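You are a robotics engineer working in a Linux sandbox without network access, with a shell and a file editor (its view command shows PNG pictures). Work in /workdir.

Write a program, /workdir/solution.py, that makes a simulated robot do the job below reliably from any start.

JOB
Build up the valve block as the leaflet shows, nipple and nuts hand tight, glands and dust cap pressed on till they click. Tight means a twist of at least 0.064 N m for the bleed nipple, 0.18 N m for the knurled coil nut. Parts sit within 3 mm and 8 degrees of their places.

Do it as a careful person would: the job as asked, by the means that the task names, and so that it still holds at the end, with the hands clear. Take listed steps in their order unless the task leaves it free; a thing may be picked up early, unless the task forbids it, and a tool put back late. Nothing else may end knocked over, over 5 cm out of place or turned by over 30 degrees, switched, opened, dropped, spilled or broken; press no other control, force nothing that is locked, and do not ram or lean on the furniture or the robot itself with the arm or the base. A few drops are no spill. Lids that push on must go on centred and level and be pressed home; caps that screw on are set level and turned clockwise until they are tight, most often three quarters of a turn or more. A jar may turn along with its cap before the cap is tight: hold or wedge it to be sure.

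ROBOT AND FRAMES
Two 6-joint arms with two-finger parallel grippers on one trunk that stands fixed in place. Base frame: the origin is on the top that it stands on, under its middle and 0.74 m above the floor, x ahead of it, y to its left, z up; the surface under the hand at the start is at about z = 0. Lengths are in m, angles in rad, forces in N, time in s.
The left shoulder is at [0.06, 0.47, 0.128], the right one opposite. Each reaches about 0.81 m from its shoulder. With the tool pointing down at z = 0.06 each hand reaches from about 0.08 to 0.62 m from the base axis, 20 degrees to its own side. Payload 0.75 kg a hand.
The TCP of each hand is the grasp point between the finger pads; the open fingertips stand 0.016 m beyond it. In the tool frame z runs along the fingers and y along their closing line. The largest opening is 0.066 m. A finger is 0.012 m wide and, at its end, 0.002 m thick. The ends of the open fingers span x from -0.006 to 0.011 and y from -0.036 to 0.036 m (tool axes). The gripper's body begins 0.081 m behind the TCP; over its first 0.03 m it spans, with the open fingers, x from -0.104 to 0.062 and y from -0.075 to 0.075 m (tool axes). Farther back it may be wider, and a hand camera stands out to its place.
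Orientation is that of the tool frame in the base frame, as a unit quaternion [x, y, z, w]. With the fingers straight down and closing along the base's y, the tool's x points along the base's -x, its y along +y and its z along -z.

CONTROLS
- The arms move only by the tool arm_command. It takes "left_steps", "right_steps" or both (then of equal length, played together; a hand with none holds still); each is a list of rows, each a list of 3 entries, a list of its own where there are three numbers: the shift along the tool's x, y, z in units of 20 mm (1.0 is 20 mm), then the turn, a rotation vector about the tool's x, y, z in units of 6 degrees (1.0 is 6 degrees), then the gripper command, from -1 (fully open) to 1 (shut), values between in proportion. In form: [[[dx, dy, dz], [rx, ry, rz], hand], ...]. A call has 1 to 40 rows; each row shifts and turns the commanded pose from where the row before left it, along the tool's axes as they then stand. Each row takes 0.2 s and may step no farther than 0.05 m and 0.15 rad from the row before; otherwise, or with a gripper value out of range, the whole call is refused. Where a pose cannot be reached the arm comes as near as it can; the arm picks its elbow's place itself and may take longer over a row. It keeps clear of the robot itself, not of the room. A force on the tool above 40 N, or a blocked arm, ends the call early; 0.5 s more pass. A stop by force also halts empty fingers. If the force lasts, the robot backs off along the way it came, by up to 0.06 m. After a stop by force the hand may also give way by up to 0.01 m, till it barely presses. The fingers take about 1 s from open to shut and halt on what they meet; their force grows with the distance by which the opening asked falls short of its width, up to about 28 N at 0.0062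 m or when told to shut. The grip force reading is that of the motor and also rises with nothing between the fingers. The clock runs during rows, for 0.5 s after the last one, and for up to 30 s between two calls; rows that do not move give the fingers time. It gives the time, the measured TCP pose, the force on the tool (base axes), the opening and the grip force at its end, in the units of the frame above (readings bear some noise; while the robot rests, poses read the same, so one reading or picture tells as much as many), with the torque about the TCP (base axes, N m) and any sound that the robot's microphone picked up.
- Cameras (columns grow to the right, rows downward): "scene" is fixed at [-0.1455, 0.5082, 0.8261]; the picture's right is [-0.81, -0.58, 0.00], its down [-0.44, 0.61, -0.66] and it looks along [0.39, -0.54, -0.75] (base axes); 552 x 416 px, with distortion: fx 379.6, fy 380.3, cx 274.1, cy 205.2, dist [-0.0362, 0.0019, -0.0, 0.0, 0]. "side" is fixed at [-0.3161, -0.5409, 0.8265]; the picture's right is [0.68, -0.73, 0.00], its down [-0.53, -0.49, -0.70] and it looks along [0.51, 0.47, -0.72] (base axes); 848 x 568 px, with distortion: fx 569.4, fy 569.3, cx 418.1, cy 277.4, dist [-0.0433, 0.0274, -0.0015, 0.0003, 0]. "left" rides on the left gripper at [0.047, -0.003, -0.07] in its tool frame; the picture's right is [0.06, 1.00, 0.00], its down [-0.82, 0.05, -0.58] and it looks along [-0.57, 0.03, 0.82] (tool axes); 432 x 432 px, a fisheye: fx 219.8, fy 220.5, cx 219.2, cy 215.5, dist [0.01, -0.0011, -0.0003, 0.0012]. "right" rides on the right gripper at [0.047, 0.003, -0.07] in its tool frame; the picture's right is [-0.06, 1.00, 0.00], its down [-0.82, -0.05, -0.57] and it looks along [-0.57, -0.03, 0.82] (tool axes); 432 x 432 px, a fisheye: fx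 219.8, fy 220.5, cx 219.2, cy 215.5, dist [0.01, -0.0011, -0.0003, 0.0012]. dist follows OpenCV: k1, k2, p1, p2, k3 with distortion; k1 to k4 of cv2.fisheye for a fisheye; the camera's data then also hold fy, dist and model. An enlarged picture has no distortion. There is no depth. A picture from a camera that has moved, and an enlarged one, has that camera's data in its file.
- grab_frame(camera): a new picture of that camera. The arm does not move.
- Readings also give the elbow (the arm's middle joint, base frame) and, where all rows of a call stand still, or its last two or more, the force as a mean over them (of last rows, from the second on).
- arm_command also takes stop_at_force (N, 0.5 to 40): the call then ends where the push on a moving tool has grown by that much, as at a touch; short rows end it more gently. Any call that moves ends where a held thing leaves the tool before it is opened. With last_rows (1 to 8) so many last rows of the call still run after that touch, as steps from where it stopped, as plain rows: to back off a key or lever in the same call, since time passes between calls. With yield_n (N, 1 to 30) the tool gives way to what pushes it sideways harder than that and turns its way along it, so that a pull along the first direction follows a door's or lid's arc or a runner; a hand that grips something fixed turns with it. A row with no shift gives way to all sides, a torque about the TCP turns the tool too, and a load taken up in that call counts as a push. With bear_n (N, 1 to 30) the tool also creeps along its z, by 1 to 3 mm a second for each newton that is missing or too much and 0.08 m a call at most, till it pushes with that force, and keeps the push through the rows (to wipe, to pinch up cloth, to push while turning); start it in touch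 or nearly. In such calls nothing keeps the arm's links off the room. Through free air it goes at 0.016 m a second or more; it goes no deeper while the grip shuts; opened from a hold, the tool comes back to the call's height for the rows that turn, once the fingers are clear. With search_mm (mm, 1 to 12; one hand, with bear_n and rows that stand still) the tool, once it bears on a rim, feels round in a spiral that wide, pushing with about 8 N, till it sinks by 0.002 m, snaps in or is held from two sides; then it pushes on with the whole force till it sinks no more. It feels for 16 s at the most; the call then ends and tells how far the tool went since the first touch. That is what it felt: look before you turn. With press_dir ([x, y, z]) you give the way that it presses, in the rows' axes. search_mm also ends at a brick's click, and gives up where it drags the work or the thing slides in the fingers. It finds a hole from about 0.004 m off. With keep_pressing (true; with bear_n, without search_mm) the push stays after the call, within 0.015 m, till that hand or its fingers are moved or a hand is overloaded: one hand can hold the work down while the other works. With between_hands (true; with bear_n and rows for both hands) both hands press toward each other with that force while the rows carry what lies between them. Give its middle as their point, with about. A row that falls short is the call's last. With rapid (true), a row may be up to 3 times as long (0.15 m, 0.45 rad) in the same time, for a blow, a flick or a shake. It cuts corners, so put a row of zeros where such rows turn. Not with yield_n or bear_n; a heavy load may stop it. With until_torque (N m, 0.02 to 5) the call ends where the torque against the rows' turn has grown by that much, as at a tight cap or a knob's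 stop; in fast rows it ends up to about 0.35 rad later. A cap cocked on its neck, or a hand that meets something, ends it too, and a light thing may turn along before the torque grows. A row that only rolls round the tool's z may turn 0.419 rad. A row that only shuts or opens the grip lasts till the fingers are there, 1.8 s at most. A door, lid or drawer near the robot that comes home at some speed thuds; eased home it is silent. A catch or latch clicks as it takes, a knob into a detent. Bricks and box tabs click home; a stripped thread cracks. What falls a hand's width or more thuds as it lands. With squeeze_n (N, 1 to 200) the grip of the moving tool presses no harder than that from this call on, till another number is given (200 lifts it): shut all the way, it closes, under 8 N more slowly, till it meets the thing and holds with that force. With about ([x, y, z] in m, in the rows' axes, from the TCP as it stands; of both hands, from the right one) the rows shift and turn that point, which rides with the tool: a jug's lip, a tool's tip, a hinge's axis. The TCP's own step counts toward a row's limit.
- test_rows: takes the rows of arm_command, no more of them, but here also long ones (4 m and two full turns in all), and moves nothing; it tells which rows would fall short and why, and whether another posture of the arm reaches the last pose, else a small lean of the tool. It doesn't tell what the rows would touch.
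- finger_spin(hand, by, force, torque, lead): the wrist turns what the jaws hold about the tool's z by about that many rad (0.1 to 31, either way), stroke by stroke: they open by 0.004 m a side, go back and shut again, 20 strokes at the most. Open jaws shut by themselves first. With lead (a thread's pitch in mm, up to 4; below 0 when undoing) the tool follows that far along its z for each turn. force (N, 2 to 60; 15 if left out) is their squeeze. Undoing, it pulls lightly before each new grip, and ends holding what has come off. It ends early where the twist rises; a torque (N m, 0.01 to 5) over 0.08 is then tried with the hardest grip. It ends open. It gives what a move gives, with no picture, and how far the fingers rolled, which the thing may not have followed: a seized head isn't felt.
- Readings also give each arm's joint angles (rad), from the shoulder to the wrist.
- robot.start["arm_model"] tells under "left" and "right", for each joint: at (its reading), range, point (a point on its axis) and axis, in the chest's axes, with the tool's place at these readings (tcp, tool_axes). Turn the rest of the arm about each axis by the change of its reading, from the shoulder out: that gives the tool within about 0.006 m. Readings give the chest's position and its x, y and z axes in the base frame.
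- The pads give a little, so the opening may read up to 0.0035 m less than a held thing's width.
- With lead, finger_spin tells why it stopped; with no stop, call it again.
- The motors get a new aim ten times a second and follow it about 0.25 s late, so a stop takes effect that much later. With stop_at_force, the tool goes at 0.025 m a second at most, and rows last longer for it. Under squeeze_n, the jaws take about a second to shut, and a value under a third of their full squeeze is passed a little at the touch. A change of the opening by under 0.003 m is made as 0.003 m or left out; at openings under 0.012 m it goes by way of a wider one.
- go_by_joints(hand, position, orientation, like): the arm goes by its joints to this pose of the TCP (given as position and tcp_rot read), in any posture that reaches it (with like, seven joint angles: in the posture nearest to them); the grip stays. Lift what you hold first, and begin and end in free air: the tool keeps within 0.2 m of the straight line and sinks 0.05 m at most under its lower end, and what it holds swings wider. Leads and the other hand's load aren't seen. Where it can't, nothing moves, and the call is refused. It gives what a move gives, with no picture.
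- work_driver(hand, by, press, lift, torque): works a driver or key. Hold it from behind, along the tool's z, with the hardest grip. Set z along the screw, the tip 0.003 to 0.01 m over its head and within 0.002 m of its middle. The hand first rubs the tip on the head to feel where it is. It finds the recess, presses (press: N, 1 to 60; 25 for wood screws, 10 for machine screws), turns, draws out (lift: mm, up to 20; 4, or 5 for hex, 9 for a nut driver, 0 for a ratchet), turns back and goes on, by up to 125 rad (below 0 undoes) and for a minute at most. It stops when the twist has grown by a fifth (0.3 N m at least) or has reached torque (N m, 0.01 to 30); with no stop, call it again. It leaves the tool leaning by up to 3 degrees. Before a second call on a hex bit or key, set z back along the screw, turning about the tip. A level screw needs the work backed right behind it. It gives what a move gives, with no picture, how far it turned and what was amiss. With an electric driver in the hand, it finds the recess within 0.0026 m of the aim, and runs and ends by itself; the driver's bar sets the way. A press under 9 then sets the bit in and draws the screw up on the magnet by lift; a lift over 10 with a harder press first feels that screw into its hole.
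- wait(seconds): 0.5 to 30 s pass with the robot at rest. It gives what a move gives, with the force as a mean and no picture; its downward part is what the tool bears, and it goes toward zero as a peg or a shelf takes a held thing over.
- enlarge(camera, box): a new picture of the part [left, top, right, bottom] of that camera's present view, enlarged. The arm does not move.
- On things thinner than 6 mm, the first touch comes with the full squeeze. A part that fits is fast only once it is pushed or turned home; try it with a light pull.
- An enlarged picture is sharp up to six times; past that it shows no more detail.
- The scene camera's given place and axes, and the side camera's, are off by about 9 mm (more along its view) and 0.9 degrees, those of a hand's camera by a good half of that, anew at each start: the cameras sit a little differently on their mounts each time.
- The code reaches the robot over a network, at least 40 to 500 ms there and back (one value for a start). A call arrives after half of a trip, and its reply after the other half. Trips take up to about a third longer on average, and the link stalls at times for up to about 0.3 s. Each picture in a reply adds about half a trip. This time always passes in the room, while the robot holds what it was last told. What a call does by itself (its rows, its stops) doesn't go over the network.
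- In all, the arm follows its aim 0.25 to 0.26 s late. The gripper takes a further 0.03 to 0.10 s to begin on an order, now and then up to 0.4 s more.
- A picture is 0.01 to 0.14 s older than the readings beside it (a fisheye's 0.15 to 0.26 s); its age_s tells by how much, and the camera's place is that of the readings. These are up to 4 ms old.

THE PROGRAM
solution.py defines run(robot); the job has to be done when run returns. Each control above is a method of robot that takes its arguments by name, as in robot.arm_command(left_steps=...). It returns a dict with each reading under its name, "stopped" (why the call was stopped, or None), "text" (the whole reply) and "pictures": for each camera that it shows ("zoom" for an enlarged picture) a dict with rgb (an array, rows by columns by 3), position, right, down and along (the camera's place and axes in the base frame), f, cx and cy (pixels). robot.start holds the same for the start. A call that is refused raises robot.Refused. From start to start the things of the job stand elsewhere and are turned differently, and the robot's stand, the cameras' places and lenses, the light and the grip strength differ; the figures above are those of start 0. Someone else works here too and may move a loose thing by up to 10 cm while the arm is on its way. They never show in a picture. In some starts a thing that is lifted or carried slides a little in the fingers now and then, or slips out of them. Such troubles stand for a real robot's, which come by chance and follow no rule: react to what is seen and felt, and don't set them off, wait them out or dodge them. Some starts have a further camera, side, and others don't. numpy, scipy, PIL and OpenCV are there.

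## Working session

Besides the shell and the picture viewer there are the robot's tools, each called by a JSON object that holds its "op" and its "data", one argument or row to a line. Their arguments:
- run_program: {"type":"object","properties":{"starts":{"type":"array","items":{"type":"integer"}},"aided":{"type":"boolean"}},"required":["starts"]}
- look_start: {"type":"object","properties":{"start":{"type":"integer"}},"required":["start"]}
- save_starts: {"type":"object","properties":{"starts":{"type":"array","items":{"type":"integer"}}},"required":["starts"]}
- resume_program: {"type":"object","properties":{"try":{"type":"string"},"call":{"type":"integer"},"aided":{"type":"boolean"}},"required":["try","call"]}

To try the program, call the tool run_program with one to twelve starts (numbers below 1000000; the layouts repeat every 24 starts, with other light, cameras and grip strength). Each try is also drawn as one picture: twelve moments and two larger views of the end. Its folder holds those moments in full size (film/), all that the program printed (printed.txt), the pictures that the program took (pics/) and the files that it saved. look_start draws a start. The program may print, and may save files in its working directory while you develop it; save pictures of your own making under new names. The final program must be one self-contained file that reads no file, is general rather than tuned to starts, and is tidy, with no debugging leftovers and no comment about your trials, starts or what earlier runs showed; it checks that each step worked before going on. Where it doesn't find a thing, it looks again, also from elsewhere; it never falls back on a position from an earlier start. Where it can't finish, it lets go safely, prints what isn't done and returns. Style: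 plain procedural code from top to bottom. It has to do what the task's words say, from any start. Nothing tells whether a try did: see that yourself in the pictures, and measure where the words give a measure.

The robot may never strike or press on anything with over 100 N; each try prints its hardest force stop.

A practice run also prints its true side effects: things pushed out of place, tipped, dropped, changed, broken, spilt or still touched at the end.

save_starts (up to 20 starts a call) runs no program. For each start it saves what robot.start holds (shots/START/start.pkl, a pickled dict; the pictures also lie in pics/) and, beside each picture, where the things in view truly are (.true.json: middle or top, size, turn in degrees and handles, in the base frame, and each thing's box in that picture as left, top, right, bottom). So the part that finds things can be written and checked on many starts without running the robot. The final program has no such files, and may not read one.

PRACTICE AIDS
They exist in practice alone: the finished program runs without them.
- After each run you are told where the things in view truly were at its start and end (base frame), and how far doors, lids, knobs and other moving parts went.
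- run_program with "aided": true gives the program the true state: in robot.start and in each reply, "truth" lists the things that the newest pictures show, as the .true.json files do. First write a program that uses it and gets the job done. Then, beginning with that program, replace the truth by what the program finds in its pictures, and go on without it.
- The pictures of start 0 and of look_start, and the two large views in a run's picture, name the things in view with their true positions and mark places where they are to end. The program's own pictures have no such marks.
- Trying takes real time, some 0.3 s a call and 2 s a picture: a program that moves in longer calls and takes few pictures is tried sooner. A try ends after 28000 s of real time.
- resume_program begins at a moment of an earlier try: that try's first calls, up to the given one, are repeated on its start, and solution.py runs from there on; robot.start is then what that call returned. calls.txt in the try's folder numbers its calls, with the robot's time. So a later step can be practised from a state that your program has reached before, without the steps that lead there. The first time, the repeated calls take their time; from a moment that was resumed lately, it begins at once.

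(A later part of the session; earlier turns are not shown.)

```bash
cd /workdir; cat src/a_geom.py src/b_arm.py
```

```text
"""Builds up the disconnect valve block as its leaflet shows.

Each hand camera is first calibrated on the block. The parts are then looked for on the
table and fitted in the leaflet's order. Every part is measured where it stands, again in
the fingers and once more in its place. Lengths are in m, unless a table says mm.
"""
import re

import cv2
import numpy as np
from scipy.spatial.transform import Rotation

MM = 0.001
HANDS = ('left', 'right')

# The block's frame lies on the table under its middle, x toward the nipple, y toward the tubes.
BLOCK_HALF = (0.086, 0.050)
BLOCK_TOP = 0.050
TUBE_TOP = 0.102
BORES = [(-0.056, -0.025), (-0.002, -0.025)]
PORTS = [(0.056, -0.025)]
TUBES = [(-0.058, 0.025), (0.0, 0.025), (0.058, 0.025)]

# Sizes in mm from a part's own foot. outline: radius and height of its corners; rings: further
# visible circles; rest: height of its foot where it is laid out; tips: height of the fingertips
# when it is held, width: its width there; mouth and seat: height of its foot over the table when
# it first meets its place and when it is home; squeeze: the grip in N.
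KINDS = {
    'piston': dict(outline=[(13.9, 0), (14.7, 0.8), (14.7, 17.2), (13.9, 18), (6, 18), (6, 48.5), (4.5, 50)],
                   rings=[(14.7, 6.5), (14.7, 9.5)],
                   rest=0, tips=35, width=12, mouth=50, seat=18, squeeze=200, places=BORES),
    'gland': dict(outline=[(14.5, 0), (14.5, 8), (19, 8), (19, 16), (18, 17)], rings=[(6.4, 17)],
                  rest=0, tips=9.5, width=38, mouth=68, seat=43.3, squeeze=200, places=BORES),
    'nipple': dict(outline=[(5, 0), (5, 9), (7, 9), (7, 20), (6.1, 21), (3.1, 21), (3.1, 24.6), (4.2, 27),
                            (4.2, 28.5), (2.45, 32)], rings=[],
                   rest=21, tips=11.5, width=14, mouth=50, seat=41, squeeze=24, places=PORTS),
    'cap': dict(outline=[(7.2, 0), (7.2, 12), (5.5, 15)], rings=[],
                rest=0, tips=4, width=14.4, mouth=73, seat=62.3, squeeze=12, places=PORTS),
    'plunger': dict(outline=[(4.2, 0), (5.1, 0.9), (5.1, 45.1), (4.2, 46)], rings=[(5.1, 30), (5.1, 32)],
                    rest=12, tips=34, width=10.2, mouth=102, seat=66, squeeze=200, places=TUBES),
    'seal': dict(outline=[(14, 0), (14, 4), (13, 5)], rings=[(9.2, 5)],
                 rest=30, tips=-1, width=28, mouth=102, seat=50.5, squeeze=12, places=TUBES),
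    'coil': dict(outline=[(17.5, 0), (19, 1.5), (19, 38.5), (17.5, 40)], rings=[(9.5, 40), (8.3, 38.8)],
                 rest=0, tips=22, width=38, mouth=102, seat=55, squeeze=200, places=TUBES),
    'nut': dict(outline=[(13, 0), (13, 20.5), (11.5, 22)], rings=[],
                rest=0, tips=4, width=26, mouth=102, seat=95, squeeze=200, places=TUBES),
}

# pitch in mm; turn: rad from the thread's start till it is nearly home; twist: N m that count as
# tight, with a margin; flats: rad between the ways to grip it; tips: the fingertips' height in mm.
THREADS = {
    'nipple': dict(pitch=1.0, turn=35, twist=0.12, flats=np.pi / 3, tips=54.5),
    'nut': dict(pitch=1.5, turn=18, twist=0.21, flats=0.01, tips=101.5),
}
CLICKING = ('gland', 'cap')
LABEL = np.radians(62)      # how far a coil's label reaches to either side, opposite the connector

ARM = {}
WORLD = {}


class Trouble(Exception):
    """A step could not be done."""


# ---------------------------------------------------------------- frames

def rot(vector):
    return cv2.Rodrigues(np.asarray(vector, float))[0]


def rot_z(angle):
    return rot([0, 0, angle])


def rotvec(matrix):
    return Rotation.from_matrix(matrix).as_rotvec()


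def frame(axes, place):
    pose = np.eye(4)
    pose[:3, :3] = axes
    pose[:3, 3] = place
    return pose


def upright(place, yaw=0.0):
    return frame(rot_z(yaw), place)


def inverse(pose):
    return frame(pose[:3, :3].T, -pose[:3, :3].T @ pose[:3, 3])


def apply(pose, points):
    return np.asarray(points) @ pose[:3, :3].T + pose[:3, 3]


def nudged(pose, change):
    return pose @ frame(rot(change[3:]), change[:3])


def shifted(pose, shift):
    return frame(pose[:3, :3], pose[:3, 3] + shift)


def turned(pose, centre, angle):
    return upright(centre, angle) @ upright(-centre) @ pose


def yaw_of(pose):
    return np.arctan2(pose[1, 0] - pose[0, 1], pose[0, 0] + pose[1, 1])


def tilt_of(pose):
    return np.arccos(np.clip(pose[2, 2], -1, 1))


def wrap(angle, period=2 * np.pi):
    return (angle + period / 2) % period - period / 2


def squared_up(columns):
    u, _, vt = np.linalg.svd(np.array(columns, float).T)
    return u @ vt


# ---------------------------------------------------------------- arms

JOINTS = [0, 1, 3, 4, 5, 6]
SLIDING = np.array([2.5, 11, 7, 2, 3, 2.5]) * 0.001     # how far a moving joint trails its aim, rad
STICKING = np.array([3, 13, 10, 3, 8, 4]) * 0.001       # how far off its aim a joint may rest, rad
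STIFFNESS = np.array([43, 265, 227, 10.4, 37, 10.4])    # N m per rad
PAD = np.array([0.003, 0, 0.016])                       # between the fingertips, in the tool frame
WRIST = 0.2                                             # from the TCP back to the wrist's middle
STRETCH = 0.588                                         # from the shoulder to the wrist at the most
FULLY_OPEN = 0.066


def learn_arms(start):
    chest = np.array(start['chest position'])
    for hand in HANDS:
        model = start['arm_model'][hand]
        axes = np.array(model['axis'])[JOINTS]
        points = np.array(model['point'])[JOINTS] + chest
        tool = frame(squared_up(model['tool_axes']), np.array(model['tcp']) + chest)
        lens = start['pictures'][hand]
        zero = np.array(model['at'])[JOINTS]
        ARM[hand] = dict(zero=zero, axes=axes / np.linalg.norm(axes, axis=1)[:, None], points=points, tool=tool,
                         limits=np.array(model['range'])[JOINTS], shoulder=points[1], side=np.sign(points[1][1]),
                         lens=lens, mount=inverse(tool) @ camera_pose(lens), error=np.zeros(12),
                         q=zero, aim=zero, drift=np.zeros(6), opening=FULLY_OPEN, reply=start, unsure=True)


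def forward(hand, q):
    """Gives the tool's pose as it is read at the joint angles q, and its Jacobian."""
    arm = ARM[hand]
    pose = np.eye(4)
    axes, points = np.empty((6, 3)), np.empty((6, 3))
    for i in range(6):
        axes[i] = pose[:3, :3] @ arm['axes'][i]
        points[i] = apply(pose, arm['points'][i])
        turn = rot(arm['axes'][i] * (q[i] - arm['zero'][i]))
        pose = pose @ frame(turn, arm['points'][i] - turn @ arm['points'][i])
    pose = pose @ arm['tool']
    return pose, np.vstack([np.cross(axes, pose[:3, 3] - points).T, axes.T])


def pose_gap(goal, pose):
    return np.r_[goal[:3, 3] - pose[:3, 3], rotvec(goal[:3, :3] @ pose[:3, :3].T)]


def backward(hand, goal, q):
    """Gives the joint angles near q at which the tool's pose reads as goal."""
    q = np.array(q, float)
    for _ in range(30):
        pose, jacobian = forward(hand, q)
        step = np.linalg.solve(jacobian.T @ jacobian + 1e-6 * np.eye(6), jacobian.T @ pose_gap(goal, pose))
        q += step * min(1, 0.4 / max(np.abs(step).max(), 1e-9))
        q[2] = max(q[2], 0.2)
        if np.abs(step).max() < 1e-5:
            break
    return q


def true_tool(hand, q=None):
    arm = ARM[hand]
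    return forward(hand, (arm['q'] if q is None else q) + arm['error'][:6])[0]


def true_mount(hand):
    return nudged(ARM[hand]['mount'], ARM[hand]['error'][6:])


def bearing(hand, place):
    way = np.asarray(place)[:2] - ARM[hand]['shoulder'][:2]
    return np.arctan2(way[1], way[0])


def roll_of(hand, pose):
    """Gives how far the tool is turned about the vertical, out of the arm's own plane."""
    return wrap(np.arctan2(-pose[0, 1], pose[1, 1]) - bearing(hand, apply(pose, [0, 0, -WRIST])))


def tool_axes(yaw, lean=0.0):
    """Gives the axes of a tool that points down, leant about its closing line."""
    return rot_z(yaw) @ np.diag([-1.0, 1, -1]) @ rot([0, lean, 0])


def joints_for(hand, pose, near=None):
    """Gives the joint readings at which the tool truly has this pose."""
    arm = ARM[hand]
    if near is None:
        near = [-arm['side'] * bearing(hand, pose[:3, 3]), 0.2, 1.5, 0, 1.4, arm['side'] * roll_of(hand, pose)]
    return backward(hand, pose, near + arm['error'][:6]) - arm['error'][:6]


def reach_left(hand, pose):
    """Gives the room left before the arm is stretched or the wrist is wound up, in m."""
    arm = ARM[hand]
    stretch = np.linalg.norm(apply(pose, [0, 0, -WRIST]) - arm['shoulder'])
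    return min(STRETCH - stretch, stretch - 0.125, (2.85 - abs(roll_of(hand, pose))) * 0.1)


def within_reach(hand, pose):
    """Gives the pose, drawn toward the shoulder as far as the arm's length needs."""
    way = apply(pose, [0, 0, -WRIST]) - ARM[hand]['shoulder']
    most = np.sqrt(max((STRETCH - 0.001) ** 2 - way[2] ** 2, 0.01))
    return shifted(pose, np.r_[way[:2] * min(0, most / np.hypot(*way[:2]) - 1), 0])


def take_reply(hand, reply):
    arm = ARM[hand]
    read = frame(Rotation.from_quat(reply[hand + '_tcp_rot']).as_matrix(), reply[hand + '_position'])
    q = np.array(reply[hand + '_joint angles'])[JOINTS]
    pose, jacobian = forward(hand, q)
    weights = 1 / np.array([0.00006] * 3 + [0.0008] * 3)
    system = np.vstack([jacobian * weights[:, None], np.eye(6) / 0.0004])
    arm['q'] = q + np.linalg.lstsq(system, np.r_[pose_gap(read, pose) * weights, np.zeros(6)], rcond=None)[0]
    arm['reply'] = reply


def sag(hand, q):
    """Gives by how much the joints come to rest beyond their aims under the arm's weight."""
    lever = -forward(hand, q)[1][2]
    return np.array([0, 0.05 * lever[1] - 0.006, 0.035 * lever[2], 0, 0, 0]) + ARM[hand]['drift']


def fix_aim(robot, hand):
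    """Makes the pose that the rows count from known again. The hand must be in free air."""
    arm = ARM[hand]
    aim = arm['q'] - sag(hand, arm['q'])
    pose = forward(hand, aim)[0]
    try:
        take_reply(hand, robot.go_by_joints(hand=hand, position=pose[:3, 3].tolist(),
                                            orientation=Rotation.from_matrix(pose[:3, :3]).as_quat().tolist(),
                                            like=arm['reply'][hand + '_joint angles']))
    except robot.Refused:
        return
    arm['aim'] = aim
    arm['unsure'] = False


def rows_for(hand, aims, longest=0.046, widest=0.14):
    """Turns joint aims into rows. Gives them with the aim that each one ends at."""
    arm = ARM[hand]
    grip = 1 - 2 * arm['opening'] / FULLY_OPEN
    rows, passed, last = [], [], arm['aim']
    pose = forward(hand, last)[0]
    for aim in aims:
        gap = pose_gap(forward(hand, aim)[0], pose)
        turn = max(np.linalg.norm(gap[3:]), np.abs(aim - last).max())
        count = int(max(np.linalg.norm(gap[:3]) / longest, turn / widest)) + 1
        for between in np.linspace(last, aim, count + 1)[1:]:
            after = forward(hand, between)[0]
            step = inverse(pose) @ after
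            rows.append([(step[:3, 3] / 0.02).tolist(), (rotvec(step[:3, :3]) / np.radians(6)).tolist(), grip])
            passed.append(between)
            pose = after
        last = aim
    return rows, passed


def play(robot, hand, aims, opening=None, **options):
    """Sends joint aims as rows."""
    arm = ARM[hand]
    if opening is not None:
        arm['opening'] = float(np.clip(opening, 0, FULLY_OPEN))
    rows, passed = rows_for(hand, aims)
    for first in range(0, len(rows), 40):
        reply = robot.arm_command(**{hand + '_steps': rows[first:first + 40]}, **options)
        take_reply(hand, reply)
        WORLD['clicked'] |= bool(re.search('heard:.*(snap|click)', reply['text']))
        arm['aim'] = passed[first:first + 40][-1]
        if reply['stopped'] or 'out of reach' in reply['text']:
            arm['unsure'] = True
        if reply['stopped']:
            arm['aim'] = arm['q'] - sag(hand, arm['q'])
            raise Trouble(reply['stopped'])


def allowed(robot, hand, pose):
    """Asks the robot whether it would take the tool to this pose and a little nearer to its shoulder."""
    inward = ARM[hand]['shoulder'][:2] - pose[:2, 3]
    q = joints_for(hand, shifted(pose, np.r_[0.006 * inward / np.linalg.norm(inward), 0]))
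    rows = rows_for(hand, [joints_for(hand, within_reach(hand, shifted(pose, [0, 0, 0.1]))), q], 0.2, 0.6)[0]
    short = re.search(r'fall short: row ([\d, ]+)', robot.test_rows(**{hand + '_steps': rows})['text'])
    return not short or int(re.findall(r'\d+', short.group(1))[-1]) < len(rows)


def straight(hand, start, end, pace=0.03):
    """Gives joint angles from start to end that keep the TCP on a straight line."""
    a, b = forward(hand, start)[0], forward(hand, end)[0]
    turn = max(np.abs(end - start).max(), np.linalg.norm(pose_gap(b, a)[3:]))
    count = int(max(np.linalg.norm(b[:3, 3] - a[:3, 3]) / pace, turn / 0.115)) + 2
    evenly = np.arange(1, count + 1) / count
    way, bend = [], 0
    for share in evenly - 0.5 * np.sin(2 * np.pi * evenly) / (2 * np.pi) * min(1, 6 / count):
        guess = start + (end - start) * share
        pose = frame(forward(hand, guess)[0][:3, :3], a[:3, 3] + (b[:3, 3] - a[:3, 3]) * share)
        way.append(backward(hand, pose, guess + bend))
        bend = way[-1] - guess
    return way


def follow(robot, hand, way, push=0.0, opening=None, **options):
    """Moves through the joint angles of way, ahead of weight and friction, bearing down with push N."""
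    aims, last = [], ARM[hand]['q']
    moving = np.zeros(6)
    for q in way:
        moving = np.clip(moving + (q - last) / 0.003, -1, 1)
        load = -forward(hand, q)[1][2] * push / STIFFNESS
        aims.append(q - sag(hand, q) + SLIDING * np.clip(moving + load / 0.003, -1, 1) + load)
        last = q
    play(robot, hand, aims, opening, **options)


def go(robot, hand, pose, pace=0.03, **options):
    """Moves the tool straight to a pose nearby."""
    q = ARM[hand]['q']
    follow(robot, hand, straight(hand, q, joints_for(hand, pose, q), pace), **options)


def shiver(robot, hand, goal, joints):
    """Frees these joints from friction with a fading shiver about goal, and learns how far off they rest."""
    arm = ARM[hand]
    middle = np.where(joints, goal - sag(hand, goal), arm['aim'])
    swings = [middle + STICKING * joints * size * (-1) ** i for i, size in enumerate(np.linspace(2.0, 0.6, 12))]
    play(robot, hand, swings + [middle])
    note('shiver', hand=hand, q=arm['q'], middle=middle, goal=goal, joints=joints)
    arm['drift'] = np.clip(arm['drift'] + (arm['q'] - goal) * joints * [0.5, 0.7, 0.7, 0.5, 0.5, 0.5], -0.03, 0.03)


def miss_of(hand, goal, point):
    return apply(true_tool(hand), point) - apply(true_tool(hand, goal), point)


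def settle(robot, hand, goal, point, aside, above, tries=3):
    """Brings a point of the tool to within so much of where it is at the joint angles goal."""
    for _ in range(tries):
        miss = miss_of(hand, goal, point)
        if np.hypot(*miss[:2]) < aside and abs(miss[2]) < above:
            break
        shiver(robot, hand, goal, np.ones(6))


def creep(robot, hand, goal, point, aside, above, tries=4):
    """Does the same without shivering, by moving the aims on by what is missing."""
    arm = ARM[hand]
    for _ in range(tries):
        miss = miss_of(hand, goal, point)
        if np.hypot(*miss[:2]) < aside and abs(miss[2]) < above:
            break
        missing = goal - arm['q']
        way = np.sign(missing) * (np.abs(missing) > 0.002)
        ahead = goal - sag(hand, goal) + SLIDING * way
        onward = arm['aim'] + 0.7 * missing * np.abs(way)
        play(robot, hand, [np.where((ahead - onward) * way > 0, ahead, onward)] * 2)


def point_speeds(hand, q, point):
    """Gives where a point of the tool is and how it moves with each joint."""
    pose, jacobian = forward(hand, q + ARM[hand]['error'][:6])
    lever = pose[:3, :3] @ point
    return pose[:3, 3] + lever, jacobian[:3] + np.cross(jacobian[3:].T, lever).T


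def swung_to(hand, q, point, height):
    """Gives the joint angles at which the shoulder alone has brought a point of the tool to this height."""
    q = q.copy()
    for _ in range(3):
        place, speeds = point_speeds(hand, q, point)
        q[1] += (height - place[2]) / speeds[2, 1]
    return q


def take_aim(robot, hand, point, spot, allowed_miss):
    """Bends the wrist till the shoulder alone would bring a point of the tool down on spot."""
    arm = ARM[hand]
    for attempt in range(9):
        place, speeds = point_speeds(hand, swung_to(hand, arm['q'], point, spot[2]), point)
        missing = (spot - place)[:2]
        if np.linalg.norm(missing) < allowed_miss + 0.00005 * attempt:
            break
        goal = arm['q'].copy()
        goal[3:5] += np.linalg.solve(speeds[:2, 3:5], missing)
        shiver(robot, hand, goal, np.array([0, 0, 0, 1, 1, 0]))
    note('aim', tries=attempt, missing=missing)


def ease(robot, hand):
    """Takes back whatever the hand presses with."""
    q = ARM[hand]['q']
    play(robot, hand, [q - sag(hand, q)] * 2)


def bear_down(robot, hand, force):
    """Presses straight down with about this force, or pulls up if it is below zero."""
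    q = ARM[hand]['q']
    load = -forward(hand, q)[1][2] / STIFFNESS * force
    rest = q - sag(hand, q) + SLIDING * np.sign(load) * (np.abs(load) > 0.001)
    play(robot, hand, [rest + load * share for share in (0.3, 0.55, 0.75, 0.9, 1, 1)])


def set_fingers(robot, hand, opening, **options):
    play(robot, hand, [ARM[hand]['aim']], opening, **options)
    return ARM[hand]['reply'][hand + '_opening']
```

```bash
cd /workdir; cat src/c_vision.py src/d_room.py
```

```text
# ---------------------------------------------------------------- pictures

def camera_pose(picture):
    return frame(squared_up([picture['right'], picture['down'], picture['along']]), picture['position'])


def project(picture, points):
    """Gives the pixels of points that are given in the camera's frame."""
    middle = [picture['cx'], picture['cy']]
    if picture.get('model') == 'fisheye':
        off = np.hypot(points[:, 0], points[:, 1]) + 1e-12
        angle = np.arctan2(off, points[:, 2])
        bent = angle * np.polyval([*picture['dist'][3::-1], 1], angle ** 2)
        return points[:, :2] * (bent / off)[:, None] * [picture['f'], picture['fy']] + middle
    return picture['f'] * points[:, :2] / np.maximum(points[:, 2:], 1e-4) + middle


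def inside(picture, pixels, border=3):
    size = np.array(picture['rgb'].shape[1::-1])
    return ((pixels > border) & (pixels < size - 1 - border)).all(axis=-1)


def unhidden(picture, pixels):
    """Tells which pixels lie in the picture and beside the fingers."""
    seen = inside(picture, pixels)
    u, v = np.round(pixels[seen]).astype(int).T
    seen[seen] = picture['fingers'][v, u] == 0
    return seen


def finger_outline(gap):
    """Gives the corners of the finger on the tool's +y side, for jaws that are gap apart."""
    corners = [(9, 0, 16), (-2, 0, 16), (9, 2.5, 16), (-2, 2.5, 16), (14, 2, -10), (14, 14.5, -10),
               (-15, 3, -20), (-15, 18, -20), (18, 5, -45), (18, 28, -45), (-20, 5, -45), (-20, 28, -45)]
    return np.array(corners) * MM + [0, gap / 2, 0]


def photograph(robot, hand, box):
    """Takes an enlarged picture and adds the camera's true pose and a mask of the fingers to it."""
    arm = ARM[hand]
    picture = dict(robot.enlarge(camera=hand, box=[int(round(b)) for b in box])['pictures']['zoom'])
    arm['q'] = backward(hand, camera_pose(picture) @ inverse(arm['mount']), arm['q'])
    picture['q'] = arm['q']
    picture['pose'] = true_tool(hand) @ true_mount(hand)
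    picture['soft'] = cv2.GaussianBlur(np.sqrt(picture['rgb'].astype(np.float32)) * 16, (0, 0), 0.9)
    picture['fingers'] = np.zeros(picture['rgb'].shape[:2], np.uint8)
    for side in (1, -1):
        corners = finger_outline(arm['reply'][hand + '_opening']) * [1, side, 1]
        pixels = np.clip(project(picture, apply(inverse(true_mount(hand)), corners)), -9000, 9000)
        cv2.fillConvexPoly(picture['fingers'], cv2.convexHull(pixels.astype(np.int32)), 1)
    return picture


def photograph_around(robot, hand, points, margin):
    """Takes an enlarged picture that holds these points with a margin round them."""
    local = apply(inverse(true_tool(hand) @ true_mount(hand)), points)
    pixels = project(ARM[hand]['lens'], local)
    low, high = pixels.min(axis=0), pixels.max(axis=0)
    half = (high - low).max() / 2 + margin * ARM[hand]['lens']['f'] / np.linalg.norm(local, axis=1).mean()
    half = np.clip(half, 40, 150)
    middle = np.clip((low + high) / 2, half, np.array(ARM[hand]['lens']['rgb'].shape[1::-1]) - half)
    return photograph(robot, hand, np.r_[middle - half, middle + half])


# An edge model is a function of the eye's place. It gives points on the edges that can be
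# seen from there, with the edges' directions, in the thing's own frame.

def circle(x, y, z, radius, count=40):
    angle = np.arange(count) * 2 * np.pi / count
    return (np.c_[x + radius * np.cos(angle), y + radius * np.sin(angle), np.full(count, z)],
            np.c_[-np.sin(angle), np.cos(angle), np.zeros(count)])


def segment(start, end, count=8):
    start, end = np.array(start, float), np.array(end, float)
    shares = (np.arange(count) + 0.5) / count
    return start + shares[:, None] * (end - start), np.tile((end - start) / np.linalg.norm(end - start), (count, 1))


def flanks(x, y, low, high, radius, eye, count=8):
    way = eye[:2] - [x, y]
    facing, spread = np.arctan2(way[1], way[0]), np.arccos(min(radius / np.linalg.norm(way), 1))
    return [segment([x + radius * np.cos(a), y + radius * np.sin(a), low],
                    [x + radius * np.cos(a), y + radius * np.sin(a), high], count)
            for a in (facing + spread, facing - spread)]


def hidden(points, eye, posts):
    """Tells which points lie behind upright cylinders (x, y, low, high, radius)."""
    behind = np.zeros(len(points), bool)
    way = eye - points
    for x, y, low, high, radius in posts:
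        enter, leave = np.sort(np.clip((np.array([[low], [high]]) - points[:, 2]) / (way[:, 2] + 1e-12), 0, 1), axis=0)
        off = points[:, :2] - [x, y]
        nearest = np.clip(-(off * way[:, :2]).sum(1) / ((way[:, :2] ** 2).sum(1) + 1e-12), enter, leave)
        behind |= (leave > enter + 1e-4) & (np.linalg.norm(off + nearest[:, None] * way[:, :2], axis=1) < radius)
    return behind


def visible(edges, eye, posts):
    points, directions = np.vstack([e[0] for e in edges]), np.vstack([e[1] for e in edges])
    seen = ~hidden(points, eye, posts)
    return points[seen], directions[seen]


def posts_of(kind, foot=(0, 0, 0), grown=-0.00015):
    outline = np.array(KINDS[kind]['outline']) * MM
    return [(foot[0], foot[1], foot[2] + a[1], foot[2] + b[1], min(a[0], b[0]) + grown)
            for a, b in zip(outline, outline[1:]) if b[1] > a[1]]


def key_edges(kind, eye):
    """Gives the edges that show how a part is turned: the nipple's hexagon, the coil's connector and label."""
    if kind == 'coil':
        corners = np.array([(7, 18.5, 36), (7, 28.8, 36), (-7, 28.8, 36), (-7, 18.5, 36)]) * MM
        label = [rot_z(side * LABEL) @ np.array([(0, 0), (-19.1, -19.1), (3, 24)]) * MM for side in (-1, 1)]
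        return [segment(a, b) for a, b in [*zip(corners, corners[1:]), *[ends.T for ends in label]]]
    edges = []
    if kind == 'nipple':
        for facing in np.arange(6) * np.pi / 3:
            turn = rot_z(facing) * MM
            edges.append(segment(turn @ [7, -4, 20], turn @ [7, 4, 20], 6))
            edges.append(segment(turn @ [6.1, -3.5, 21], turn @ [6.1, 3.5, 21], 4))
            if (turn.T @ eye)[0] > 0.01 * MM:
                edges.append(segment(turn @ [7, -4, 9], turn @ [7, 4, 9], 6))
                edges += [segment(turn @ [7, y, 9], turn @ [7, y, 20], 4) for y in (-4.04, 4.04)]
    return edges


def part_model(kind, sunk=-1.0, keyed=True):
    """Gives the edge model of a part that is hidden up to sunk over its foot."""
    outline = [c for c in KINDS[kind]['outline'] if kind != 'nipple' or not 6 < c[0] < 8]
    outline, rings = np.array(outline) * MM, np.array(KINDS[kind]['rings']) * MM

    def model(eye):
        edges = [circle(0, 0, z, radius, 24 + int(radius / 0.0008)) for radius, z in [*outline, *rings]]
        for a, b in zip(outline, outline[1:]):
            if a[0] == b[0] and b[1] - a[1] > 0.003:
                edges += flanks(0, 0, a[1], b[1], a[0], eye, 3 + int((b[1] - a[1]) / 0.003))
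        posts = posts_of(kind)
        if kind == 'coil':
            posts[-1] = (0, 0, 0.0385, 0.0386, 0.0188)
        points, directions = visible(edges + (key_edges(kind, eye) if keyed else []), eye, posts)
        return points[points[:, 2] > sunk], directions[points[:, 2] > sunk]
    return model


def block_model(eye):
    """Gives the edges of the block that the parts fitted so far leave in sight."""
    x, y = BLOCK_HALF
    corners = [(-x, -y, BLOCK_TOP), (x, -y, BLOCK_TOP), (x, y, BLOCK_TOP), (-x, y, BLOCK_TOP)]
    edges = [segment(corners[i - 1], corners[i], 40 if i % 2 else 24) for i in range(4)]
    edges += [circle(*bore, BLOCK_TOP, 0.0155) for bore in BORES] + [circle(*PORTS[0], BLOCK_TOP, 0.0056, 20)]
    posts = []
    for tube in TUBES:
        edges += [circle(*tube, TUBE_TOP - 0.0002, 0.0055, 24)]
        edges += flanks(*tube, BLOCK_TOP + 0.005, TUBE_TOP - 0.003, 0.008, eye)
        posts.append((*tube, BLOCK_TOP, TUBE_TOP - 0.0007, 0.0077))
    for kind, place in WORLD['fitted']:
        posts += posts_of(kind, (*place, KINDS[kind]['seat'] * MM), 0.001)
    return visible(edges, eye, posts)


def edge_normals(picture, pose, points, directions):
    pixels = project(picture, apply(pose, points))
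    along = project(picture, apply(pose, points + 1e-4 * directions)) - pixels
    along /= np.linalg.norm(along, axis=1)[:, None] + 1e-12
    return pixels, np.c_[-along[:, 1], along[:, 0]]


def find_edges(picture, pixels, normals, reach):
    """Looks for an edge within reach across each pixel. Gives where it is and whether there is one."""
    steps = np.arange(-reach - 1, reach + 1.01, 0.5)
    along = np.c_[-normals[:, 1], normals[:, 0]]
    profile = 0
    for aside in (-1.5, 0, 1.5):
        grid = ((pixels + aside * along)[:, None] + steps[None, :, None] * normals[:, None]).astype(np.float32)
        profile = profile + cv2.remap(picture['soft'], grid[..., 0], grid[..., 1], cv2.INTER_LINEAR,
                                      borderMode=cv2.BORDER_REPLICATE) / 3
    steps, slope = steps[1:-1], np.sqrt(((profile[:, 2:] - profile[:, :-2]) ** 2).mean(2))
    peaks = np.zeros_like(slope)
    peaks[:, 1:-1] = slope[:, 1:-1] * ((slope[:, 1:-1] >= slope[:, :-2]) & (slope[:, 1:-1] > slope[:, 2:]))
    liking = np.minimum(peaks, 25) ** 0.7 * np.exp(-0.5 * (steps / (0.6 * reach)) ** 2)
    best, rows = np.clip(liking.argmax(1), 1, len(steps) - 2), np.arange(len(pixels))
    a, b, c = slope[rows, best - 1], slope[rows, best], slope[rows, best + 1]
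    offset = steps[best] + 0.25 * np.clip((a - c) / np.minimum(a - 2 * b + c, -1e-6), -1, 1)
    return pixels + offset[:, None] * normals, peaks[rows, best] > 2.5


def edge_maps(soft, full=8.0, spread=3):
    """Gives, for twelve directions across an edge, how clearly such an edge lies near each pixel."""
    across_x, across_y = cv2.Sobel(soft, cv2.CV_32F, 1, 0) / 8, cv2.Sobel(soft, cv2.CV_32F, 0, 1) / 8
    maps = []
    for angle in np.arange(12) * np.pi / 12:
        cos, sin = np.float32(np.cos(angle)), np.float32(np.sin(angle))
        across = np.linalg.norm(across_x * cos + across_y * sin, axis=2)
        along = np.linalg.norm(across_y * cos - across_x * sin, axis=2)
        clear = cv2.dilate(np.clip((across - 2 * along) / full, 0, 1), np.ones((spread, spread)))
        maps.append(cv2.GaussianBlur(clear, (0, 0), 1.2))
    return maps


def edges_of(picture):
    if 'edges' not in picture:
        picture['edges'] = edge_maps(picture['soft'])
    return picture['edges']


def direction_bins(normals):
    return np.round(np.arctan2(normals[:, 1], normals[:, 0]) / np.pi * 12).astype(int) % 12


def best_shift(picture, pose, model, reach):
    """Slides the model's edges over the picture. Gives the shift in pixels at which they match best."""
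    pixels, normals = edge_normals(picture, pose, *model(inverse(pose)[:3, 3]))
    seen = unhidden(picture, pixels)
    maps = [np.pad(m, reach) for m in edges_of(picture)]
    match = np.zeros((2 * reach + 1, 2 * reach + 1), np.float32)
    for (u, v), k in zip(np.round(pixels[seen]).astype(int), direction_bins(normals[seen])):
        match += maps[k][v:v + 2 * reach + 1, u:u + 2 * reach + 1]
    return np.array(np.unravel_index(match.argmax(), match.shape)[::-1]) - reach


def slid(picture, pose, model, reach, ways):
    """Moves a pose (in the camera's frame) along two of its own directions to the best match."""
    for _ in range(2):
        middle = model(inverse(pose)[:3, 3])[0].mean(axis=0)
        pixels = project(picture, apply(pose, np.vstack([middle, middle + np.array(ways) * MM])))
        amounts = np.linalg.solve((pixels[1:] - pixels[0]).T, best_shift(picture, pose, model, reach))
        pose = pose @ upright(amounts @ np.array(ways) * MM)
        reach = min(reach, 12)
    return pose


def fit(picture, pose, model, doubt, reaches=(6, 4, 3, 2, 2), expected=None):
    """Fits a pose (in the camera's frame) to the edges. Gives it and the share of edges that agree.

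    doubt tells how far the pose may lie from the expected one, along and about its own axes.
    """
    expected = pose if expected is None else expected
    prior = np.diag(1 / np.array(doubt) ** 2)
    share = 0.0
    for reach in reaches:
        points, directions = model(inverse(pose)[:3, 3])
        pixels, normals = edge_normals(picture, pose, points, directions)
        seen = unhidden(picture, pixels)
        if seen.sum() < 15:
            return pose, 0.0
        found, there = find_edges(picture, pixels[seen], normals[seen], reach)
        points, normals, found = points[seen][there], normals[seen][there], found[there]
        for narrowing in (1, 1.5, 2, 2.5):
            misses = [((project(picture, apply(nudged(pose, change), points)) - found) * normals).sum(1)
                      for change in np.vstack([np.zeros(6), np.eye(6) * 1e-5])]
            jacobian = (np.array(misses[1:]) - misses[0]).T / 1e-5
            weights = 1 / (1 + (misses[0] / max(0.5, reach * 0.4 / narrowing)) ** 2) ** 2
            away = inverse(expected) @ pose
            pull = jacobian.T @ (weights * misses[0]) + prior @ np.r_[away[:3, 3], rotvec(away[:3, :3])]
            pose = nudged(pose, -np.linalg.solve(jacobian.T @ (jacobian * weights[:, None]) + prior, pull))
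        share = (np.abs(misses[0]) < 1.0).sum() / seen.sum()
    return pose, share


def top_view(picture, layer, height, corner, size, step):
    """Redraws a layer of the picture as seen from straight above, true for things at this height."""
    x, y = np.meshgrid(corner[0] + np.arange(size[0]) * step, corner[1] + np.arange(size[1]) * step)
    local = apply(inverse(picture['pose']), np.c_[x.ravel(), y.ravel(), np.full(x.size, height)])
    grid = project(picture, local).astype(np.float32).reshape(*x.shape, 2)
    return cv2.remap(layer, grid[..., 0], grid[..., 1], cv2.INTER_LINEAR)


# ---------------------------------------------------------------- keeping clear

MAST = (np.array([0, 0, 0.087]), np.array([-0.163, 0, 0.571]))
CARRY = 0.128       # a thing or fingertip at this height passes over everything on the table


def box_points(xs, ys, zs, step=14):
    grid = np.meshgrid(*[np.linspace(a, b, int((b - a) / step) + 2) for a, b in (xs, ys)], zs)
    return np.stack(grid, axis=-1).reshape(-1, 3) * MM


BODY = np.vstack([box_points((-28, 28), (-75, 75), (-72, -111)), box_points((-106, -42), (-24, 24), (-88, -150)),
                  box_points((42, 63), (-20, 20), (-56, -95)), box_points((-35, 35), (-35, 35), (-150, -210), 30)])


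def hand_points(gap):
    corners = finger_outline(gap)
    finger = np.vstack([corners] + [corners[a] + (corners[b] - corners[a]) * share for share in (0.25, 0.5, 0.75)
                                    for a, b in ((2, 5), (3, 7), (5, 9), (7, 11), (2, 3), (5, 7), (2, 7))])
    return np.vstack([finger, finger * [1, -1, 1], BODY])


def standing_things(leave_out=(), skip=None):
    """Gives all that stands on the table or the block as cylinders (x, y, top, radius)."""
    things = [(0, 0, 0.045, 0.047), (0, 0, 0.1, 0.036)]
    for hand in HANDS:
        things += [(*ARM[hand]['shoulder'][:2], 0.02, 0.105), (*ARM[hand]['shoulder'][:2], 0.16, 0.055)]
    things += WORLD['racks']
    for part in WORLD['parts']:
        if part is not skip:
            things += [(x, y, high, radius) for x, y, _, high, radius in posts_of(part['kind'], part['foot'], 0.001)]
            if part['kind'] == 'coil':
                things.append((*part['foot'][:2], 0.036, 0.03))
    if 'block' in WORLD:
        posts = [(*tube, 0, TUBE_TOP, 0.008) for tube in TUBES]
        for kind, place in WORLD['fitted']:
            posts += posts_of(kind, (*place, KINDS[kind]['seat'] * MM), 0.001)
        things += [(*apply(WORLD['block'], [x, y, 0])[:2], high, radius)
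                   for x, y, _, high, radius in posts if (x, y) not in leave_out]
    return np.array(things)


def clearance(points, things, over_block=False):
    """Gives how near the points come to the things, the block, the mast and the leaflet."""
    middle = points.mean(axis=0)
    near = things[(things[:, 2] > points[:, 2].min() - 0.03)
                  & (np.linalg.norm(things[:, :2] - middle[:2], axis=1) < things[:, 3] + 0.2)]
    way = MAST[1] - MAST[0]
    along = np.clip((points - MAST[0]) @ way / (way @ way), 0, 1)
    least = np.linalg.norm(points - MAST[0] - along[:, None] * way, axis=1).min() - 0.03
    low = points[points[:, 2] < 0.19]
    if len(near) and len(low):
        aside = np.hypot(low[:, None, 0] - near[:, 0], low[:, None, 1] - near[:, 1]) - near[:, 3]
        least = min(least, np.maximum(aside, low[:, None, 2] - near[:, 2]).min())
    if 'block' in WORLD:
        x, y, z = apply(inverse(WORLD['block']), points).T
        if not over_block:
            least = min(least, np.max([abs(x) - BLOCK_HALF[0], abs(y) - BLOCK_HALF[1], z - BLOCK_TOP], axis=0).min(),
                        np.max([abs(x) - 0.117, abs(y) - 0.043, z - 0.009], axis=0).min())
        x, y, z = apply(inverse(WORLD['block'] @ WORLD['leaflet']), points).T
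        least = min(least, np.max([0.89 * (0.45 * z - y) - 0.005, abs(x) - 0.22, z - 0.29], axis=0).min())
    return least


def discomfort(room):
    """Turns a clearance into a cost that is nil from 25 mm on and steep under 5 mm."""
    return max(0, 0.025 - room) / 0.025 + max(0, 0.005 - room) / 0.001


def travel(robot, hand, goal, hanging=0.0, opening=None):
    """Moves up, across and down to goal by the clearest of a few ways. hanging: a load's depth under the tips."""
    arm = ARM[hand]
    if arm['unsure']:
        go(robot, hand, within_reach(hand, shifted(true_tool(hand), [0, 0, 0.02])))
        fix_aim(robot, hand)
    here, things = true_tool(hand), standing_things()
    points = hand_points(max(arm['reply'][hand + '_opening'], opening or 0))

    def raised(pose):
        return within_reach(hand, shifted(pose, [0, 0, max(0, CARRY + hanging - apply(pose, PAD)[2])]))

    corners = [arm['q'], joints_for(hand, raised(here), arm['q']), joints_for(hand, raised(goal))]
    corners.append(joints_for(hand, goal, corners[2]))
    a, b = true_tool(hand, corners[1]), true_tool(hand, corners[2])
    detours = [[]]
    for x in (0.2, 0.25):
        for y in (0.1, 0.22):
            for share in (0, 0.5, 1):
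                place = [x, y * arm['side'], max(a[2, 3], b[2, 3])]
                roll = roll_of(hand, a) + share * (roll_of(hand, b) - roll_of(hand, a))
                detours.append([joints_for(hand, frame(tool_axes(bearing(hand, place) + roll), place))])
    best = None
    for detour in detours:
        stops = [corners[1], *detour, corners[2]]
        across = [q for start, end in zip(stops, stops[1:]) for q in straight(hand, start, end)]
        rooms = [clearance(apply(true_tool(hand, q), points), things) for q in across]
        shortfall = min(0.008, rooms[0], rooms[-1]) - min(rooms)
        if best is None or shortfall < best[0]:
            best = shortfall, across
        if shortfall < 0.002:
            break
    way = straight(hand, corners[0], corners[1], 0.015) if np.abs(corners[1] - corners[0]).max() > 0.01 else []
    way += best[1]
    if np.abs(corners[3] - corners[2]).max() > 0.001:
        way += straight(hand, corners[2], corners[3], 0.02)
    follow(robot, hand, way, opening=opening)


def viewpoint(hand, spot, height, aside, liked=None):
    """Gives a clear tool pose whose camera looks down on spot from this height and so far from aside."""
    things, points = standing_things(), hand_points(FULLY_OPEN)
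    heading = bearing(hand, spot)
    roll = roll_of(hand, true_tool(hand)) if liked is None else wrap(liked - heading)
    choices = []
    for yaw in heading + np.r_[roll, np.arange(-2.7, 2.71, 0.3)]:
        axes = tool_axes(yaw)
        eye = np.r_[np.asarray(spot)[:2], 0] + rot_z(yaw) @ [-aside, 0, height]
        wanted = frame(axes, eye - axes @ ARM[hand]['mount'][:3, 3])
        pose = within_reach(hand, wanted)
        cramped = reach_left(hand, pose) < 0 or np.linalg.norm(pose[:2, 3] - ARM[hand]['shoulder'][:2]) < 0.15
        cost = discomfort(clearance(apply(pose, points), things)) + 30 * np.linalg.norm(pose[:3, 3] - wanted[:3, 3])
        choices.append((cost + 0.2 * abs(roll_of(hand, pose) - roll) + 50 * cramped, pose))
    return min(choices, key=lambda choice: choice[0])[1]


def park(robot, hand):
    place = [0.24, 0.41 * ARM[hand]['side'], 0.27]
    roll = np.clip(roll_of(hand, true_tool(hand)), -1, 1)
    travel(robot, hand, frame(tool_axes(bearing(hand, place) + roll), place))


def make_way(robot, hand):
    """Takes the other hand aside before this one works."""
    if WORLD.get('busy') not in (None, hand):
        park(robot, WORLD['busy'])
    WORLD['busy'] = hand
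```

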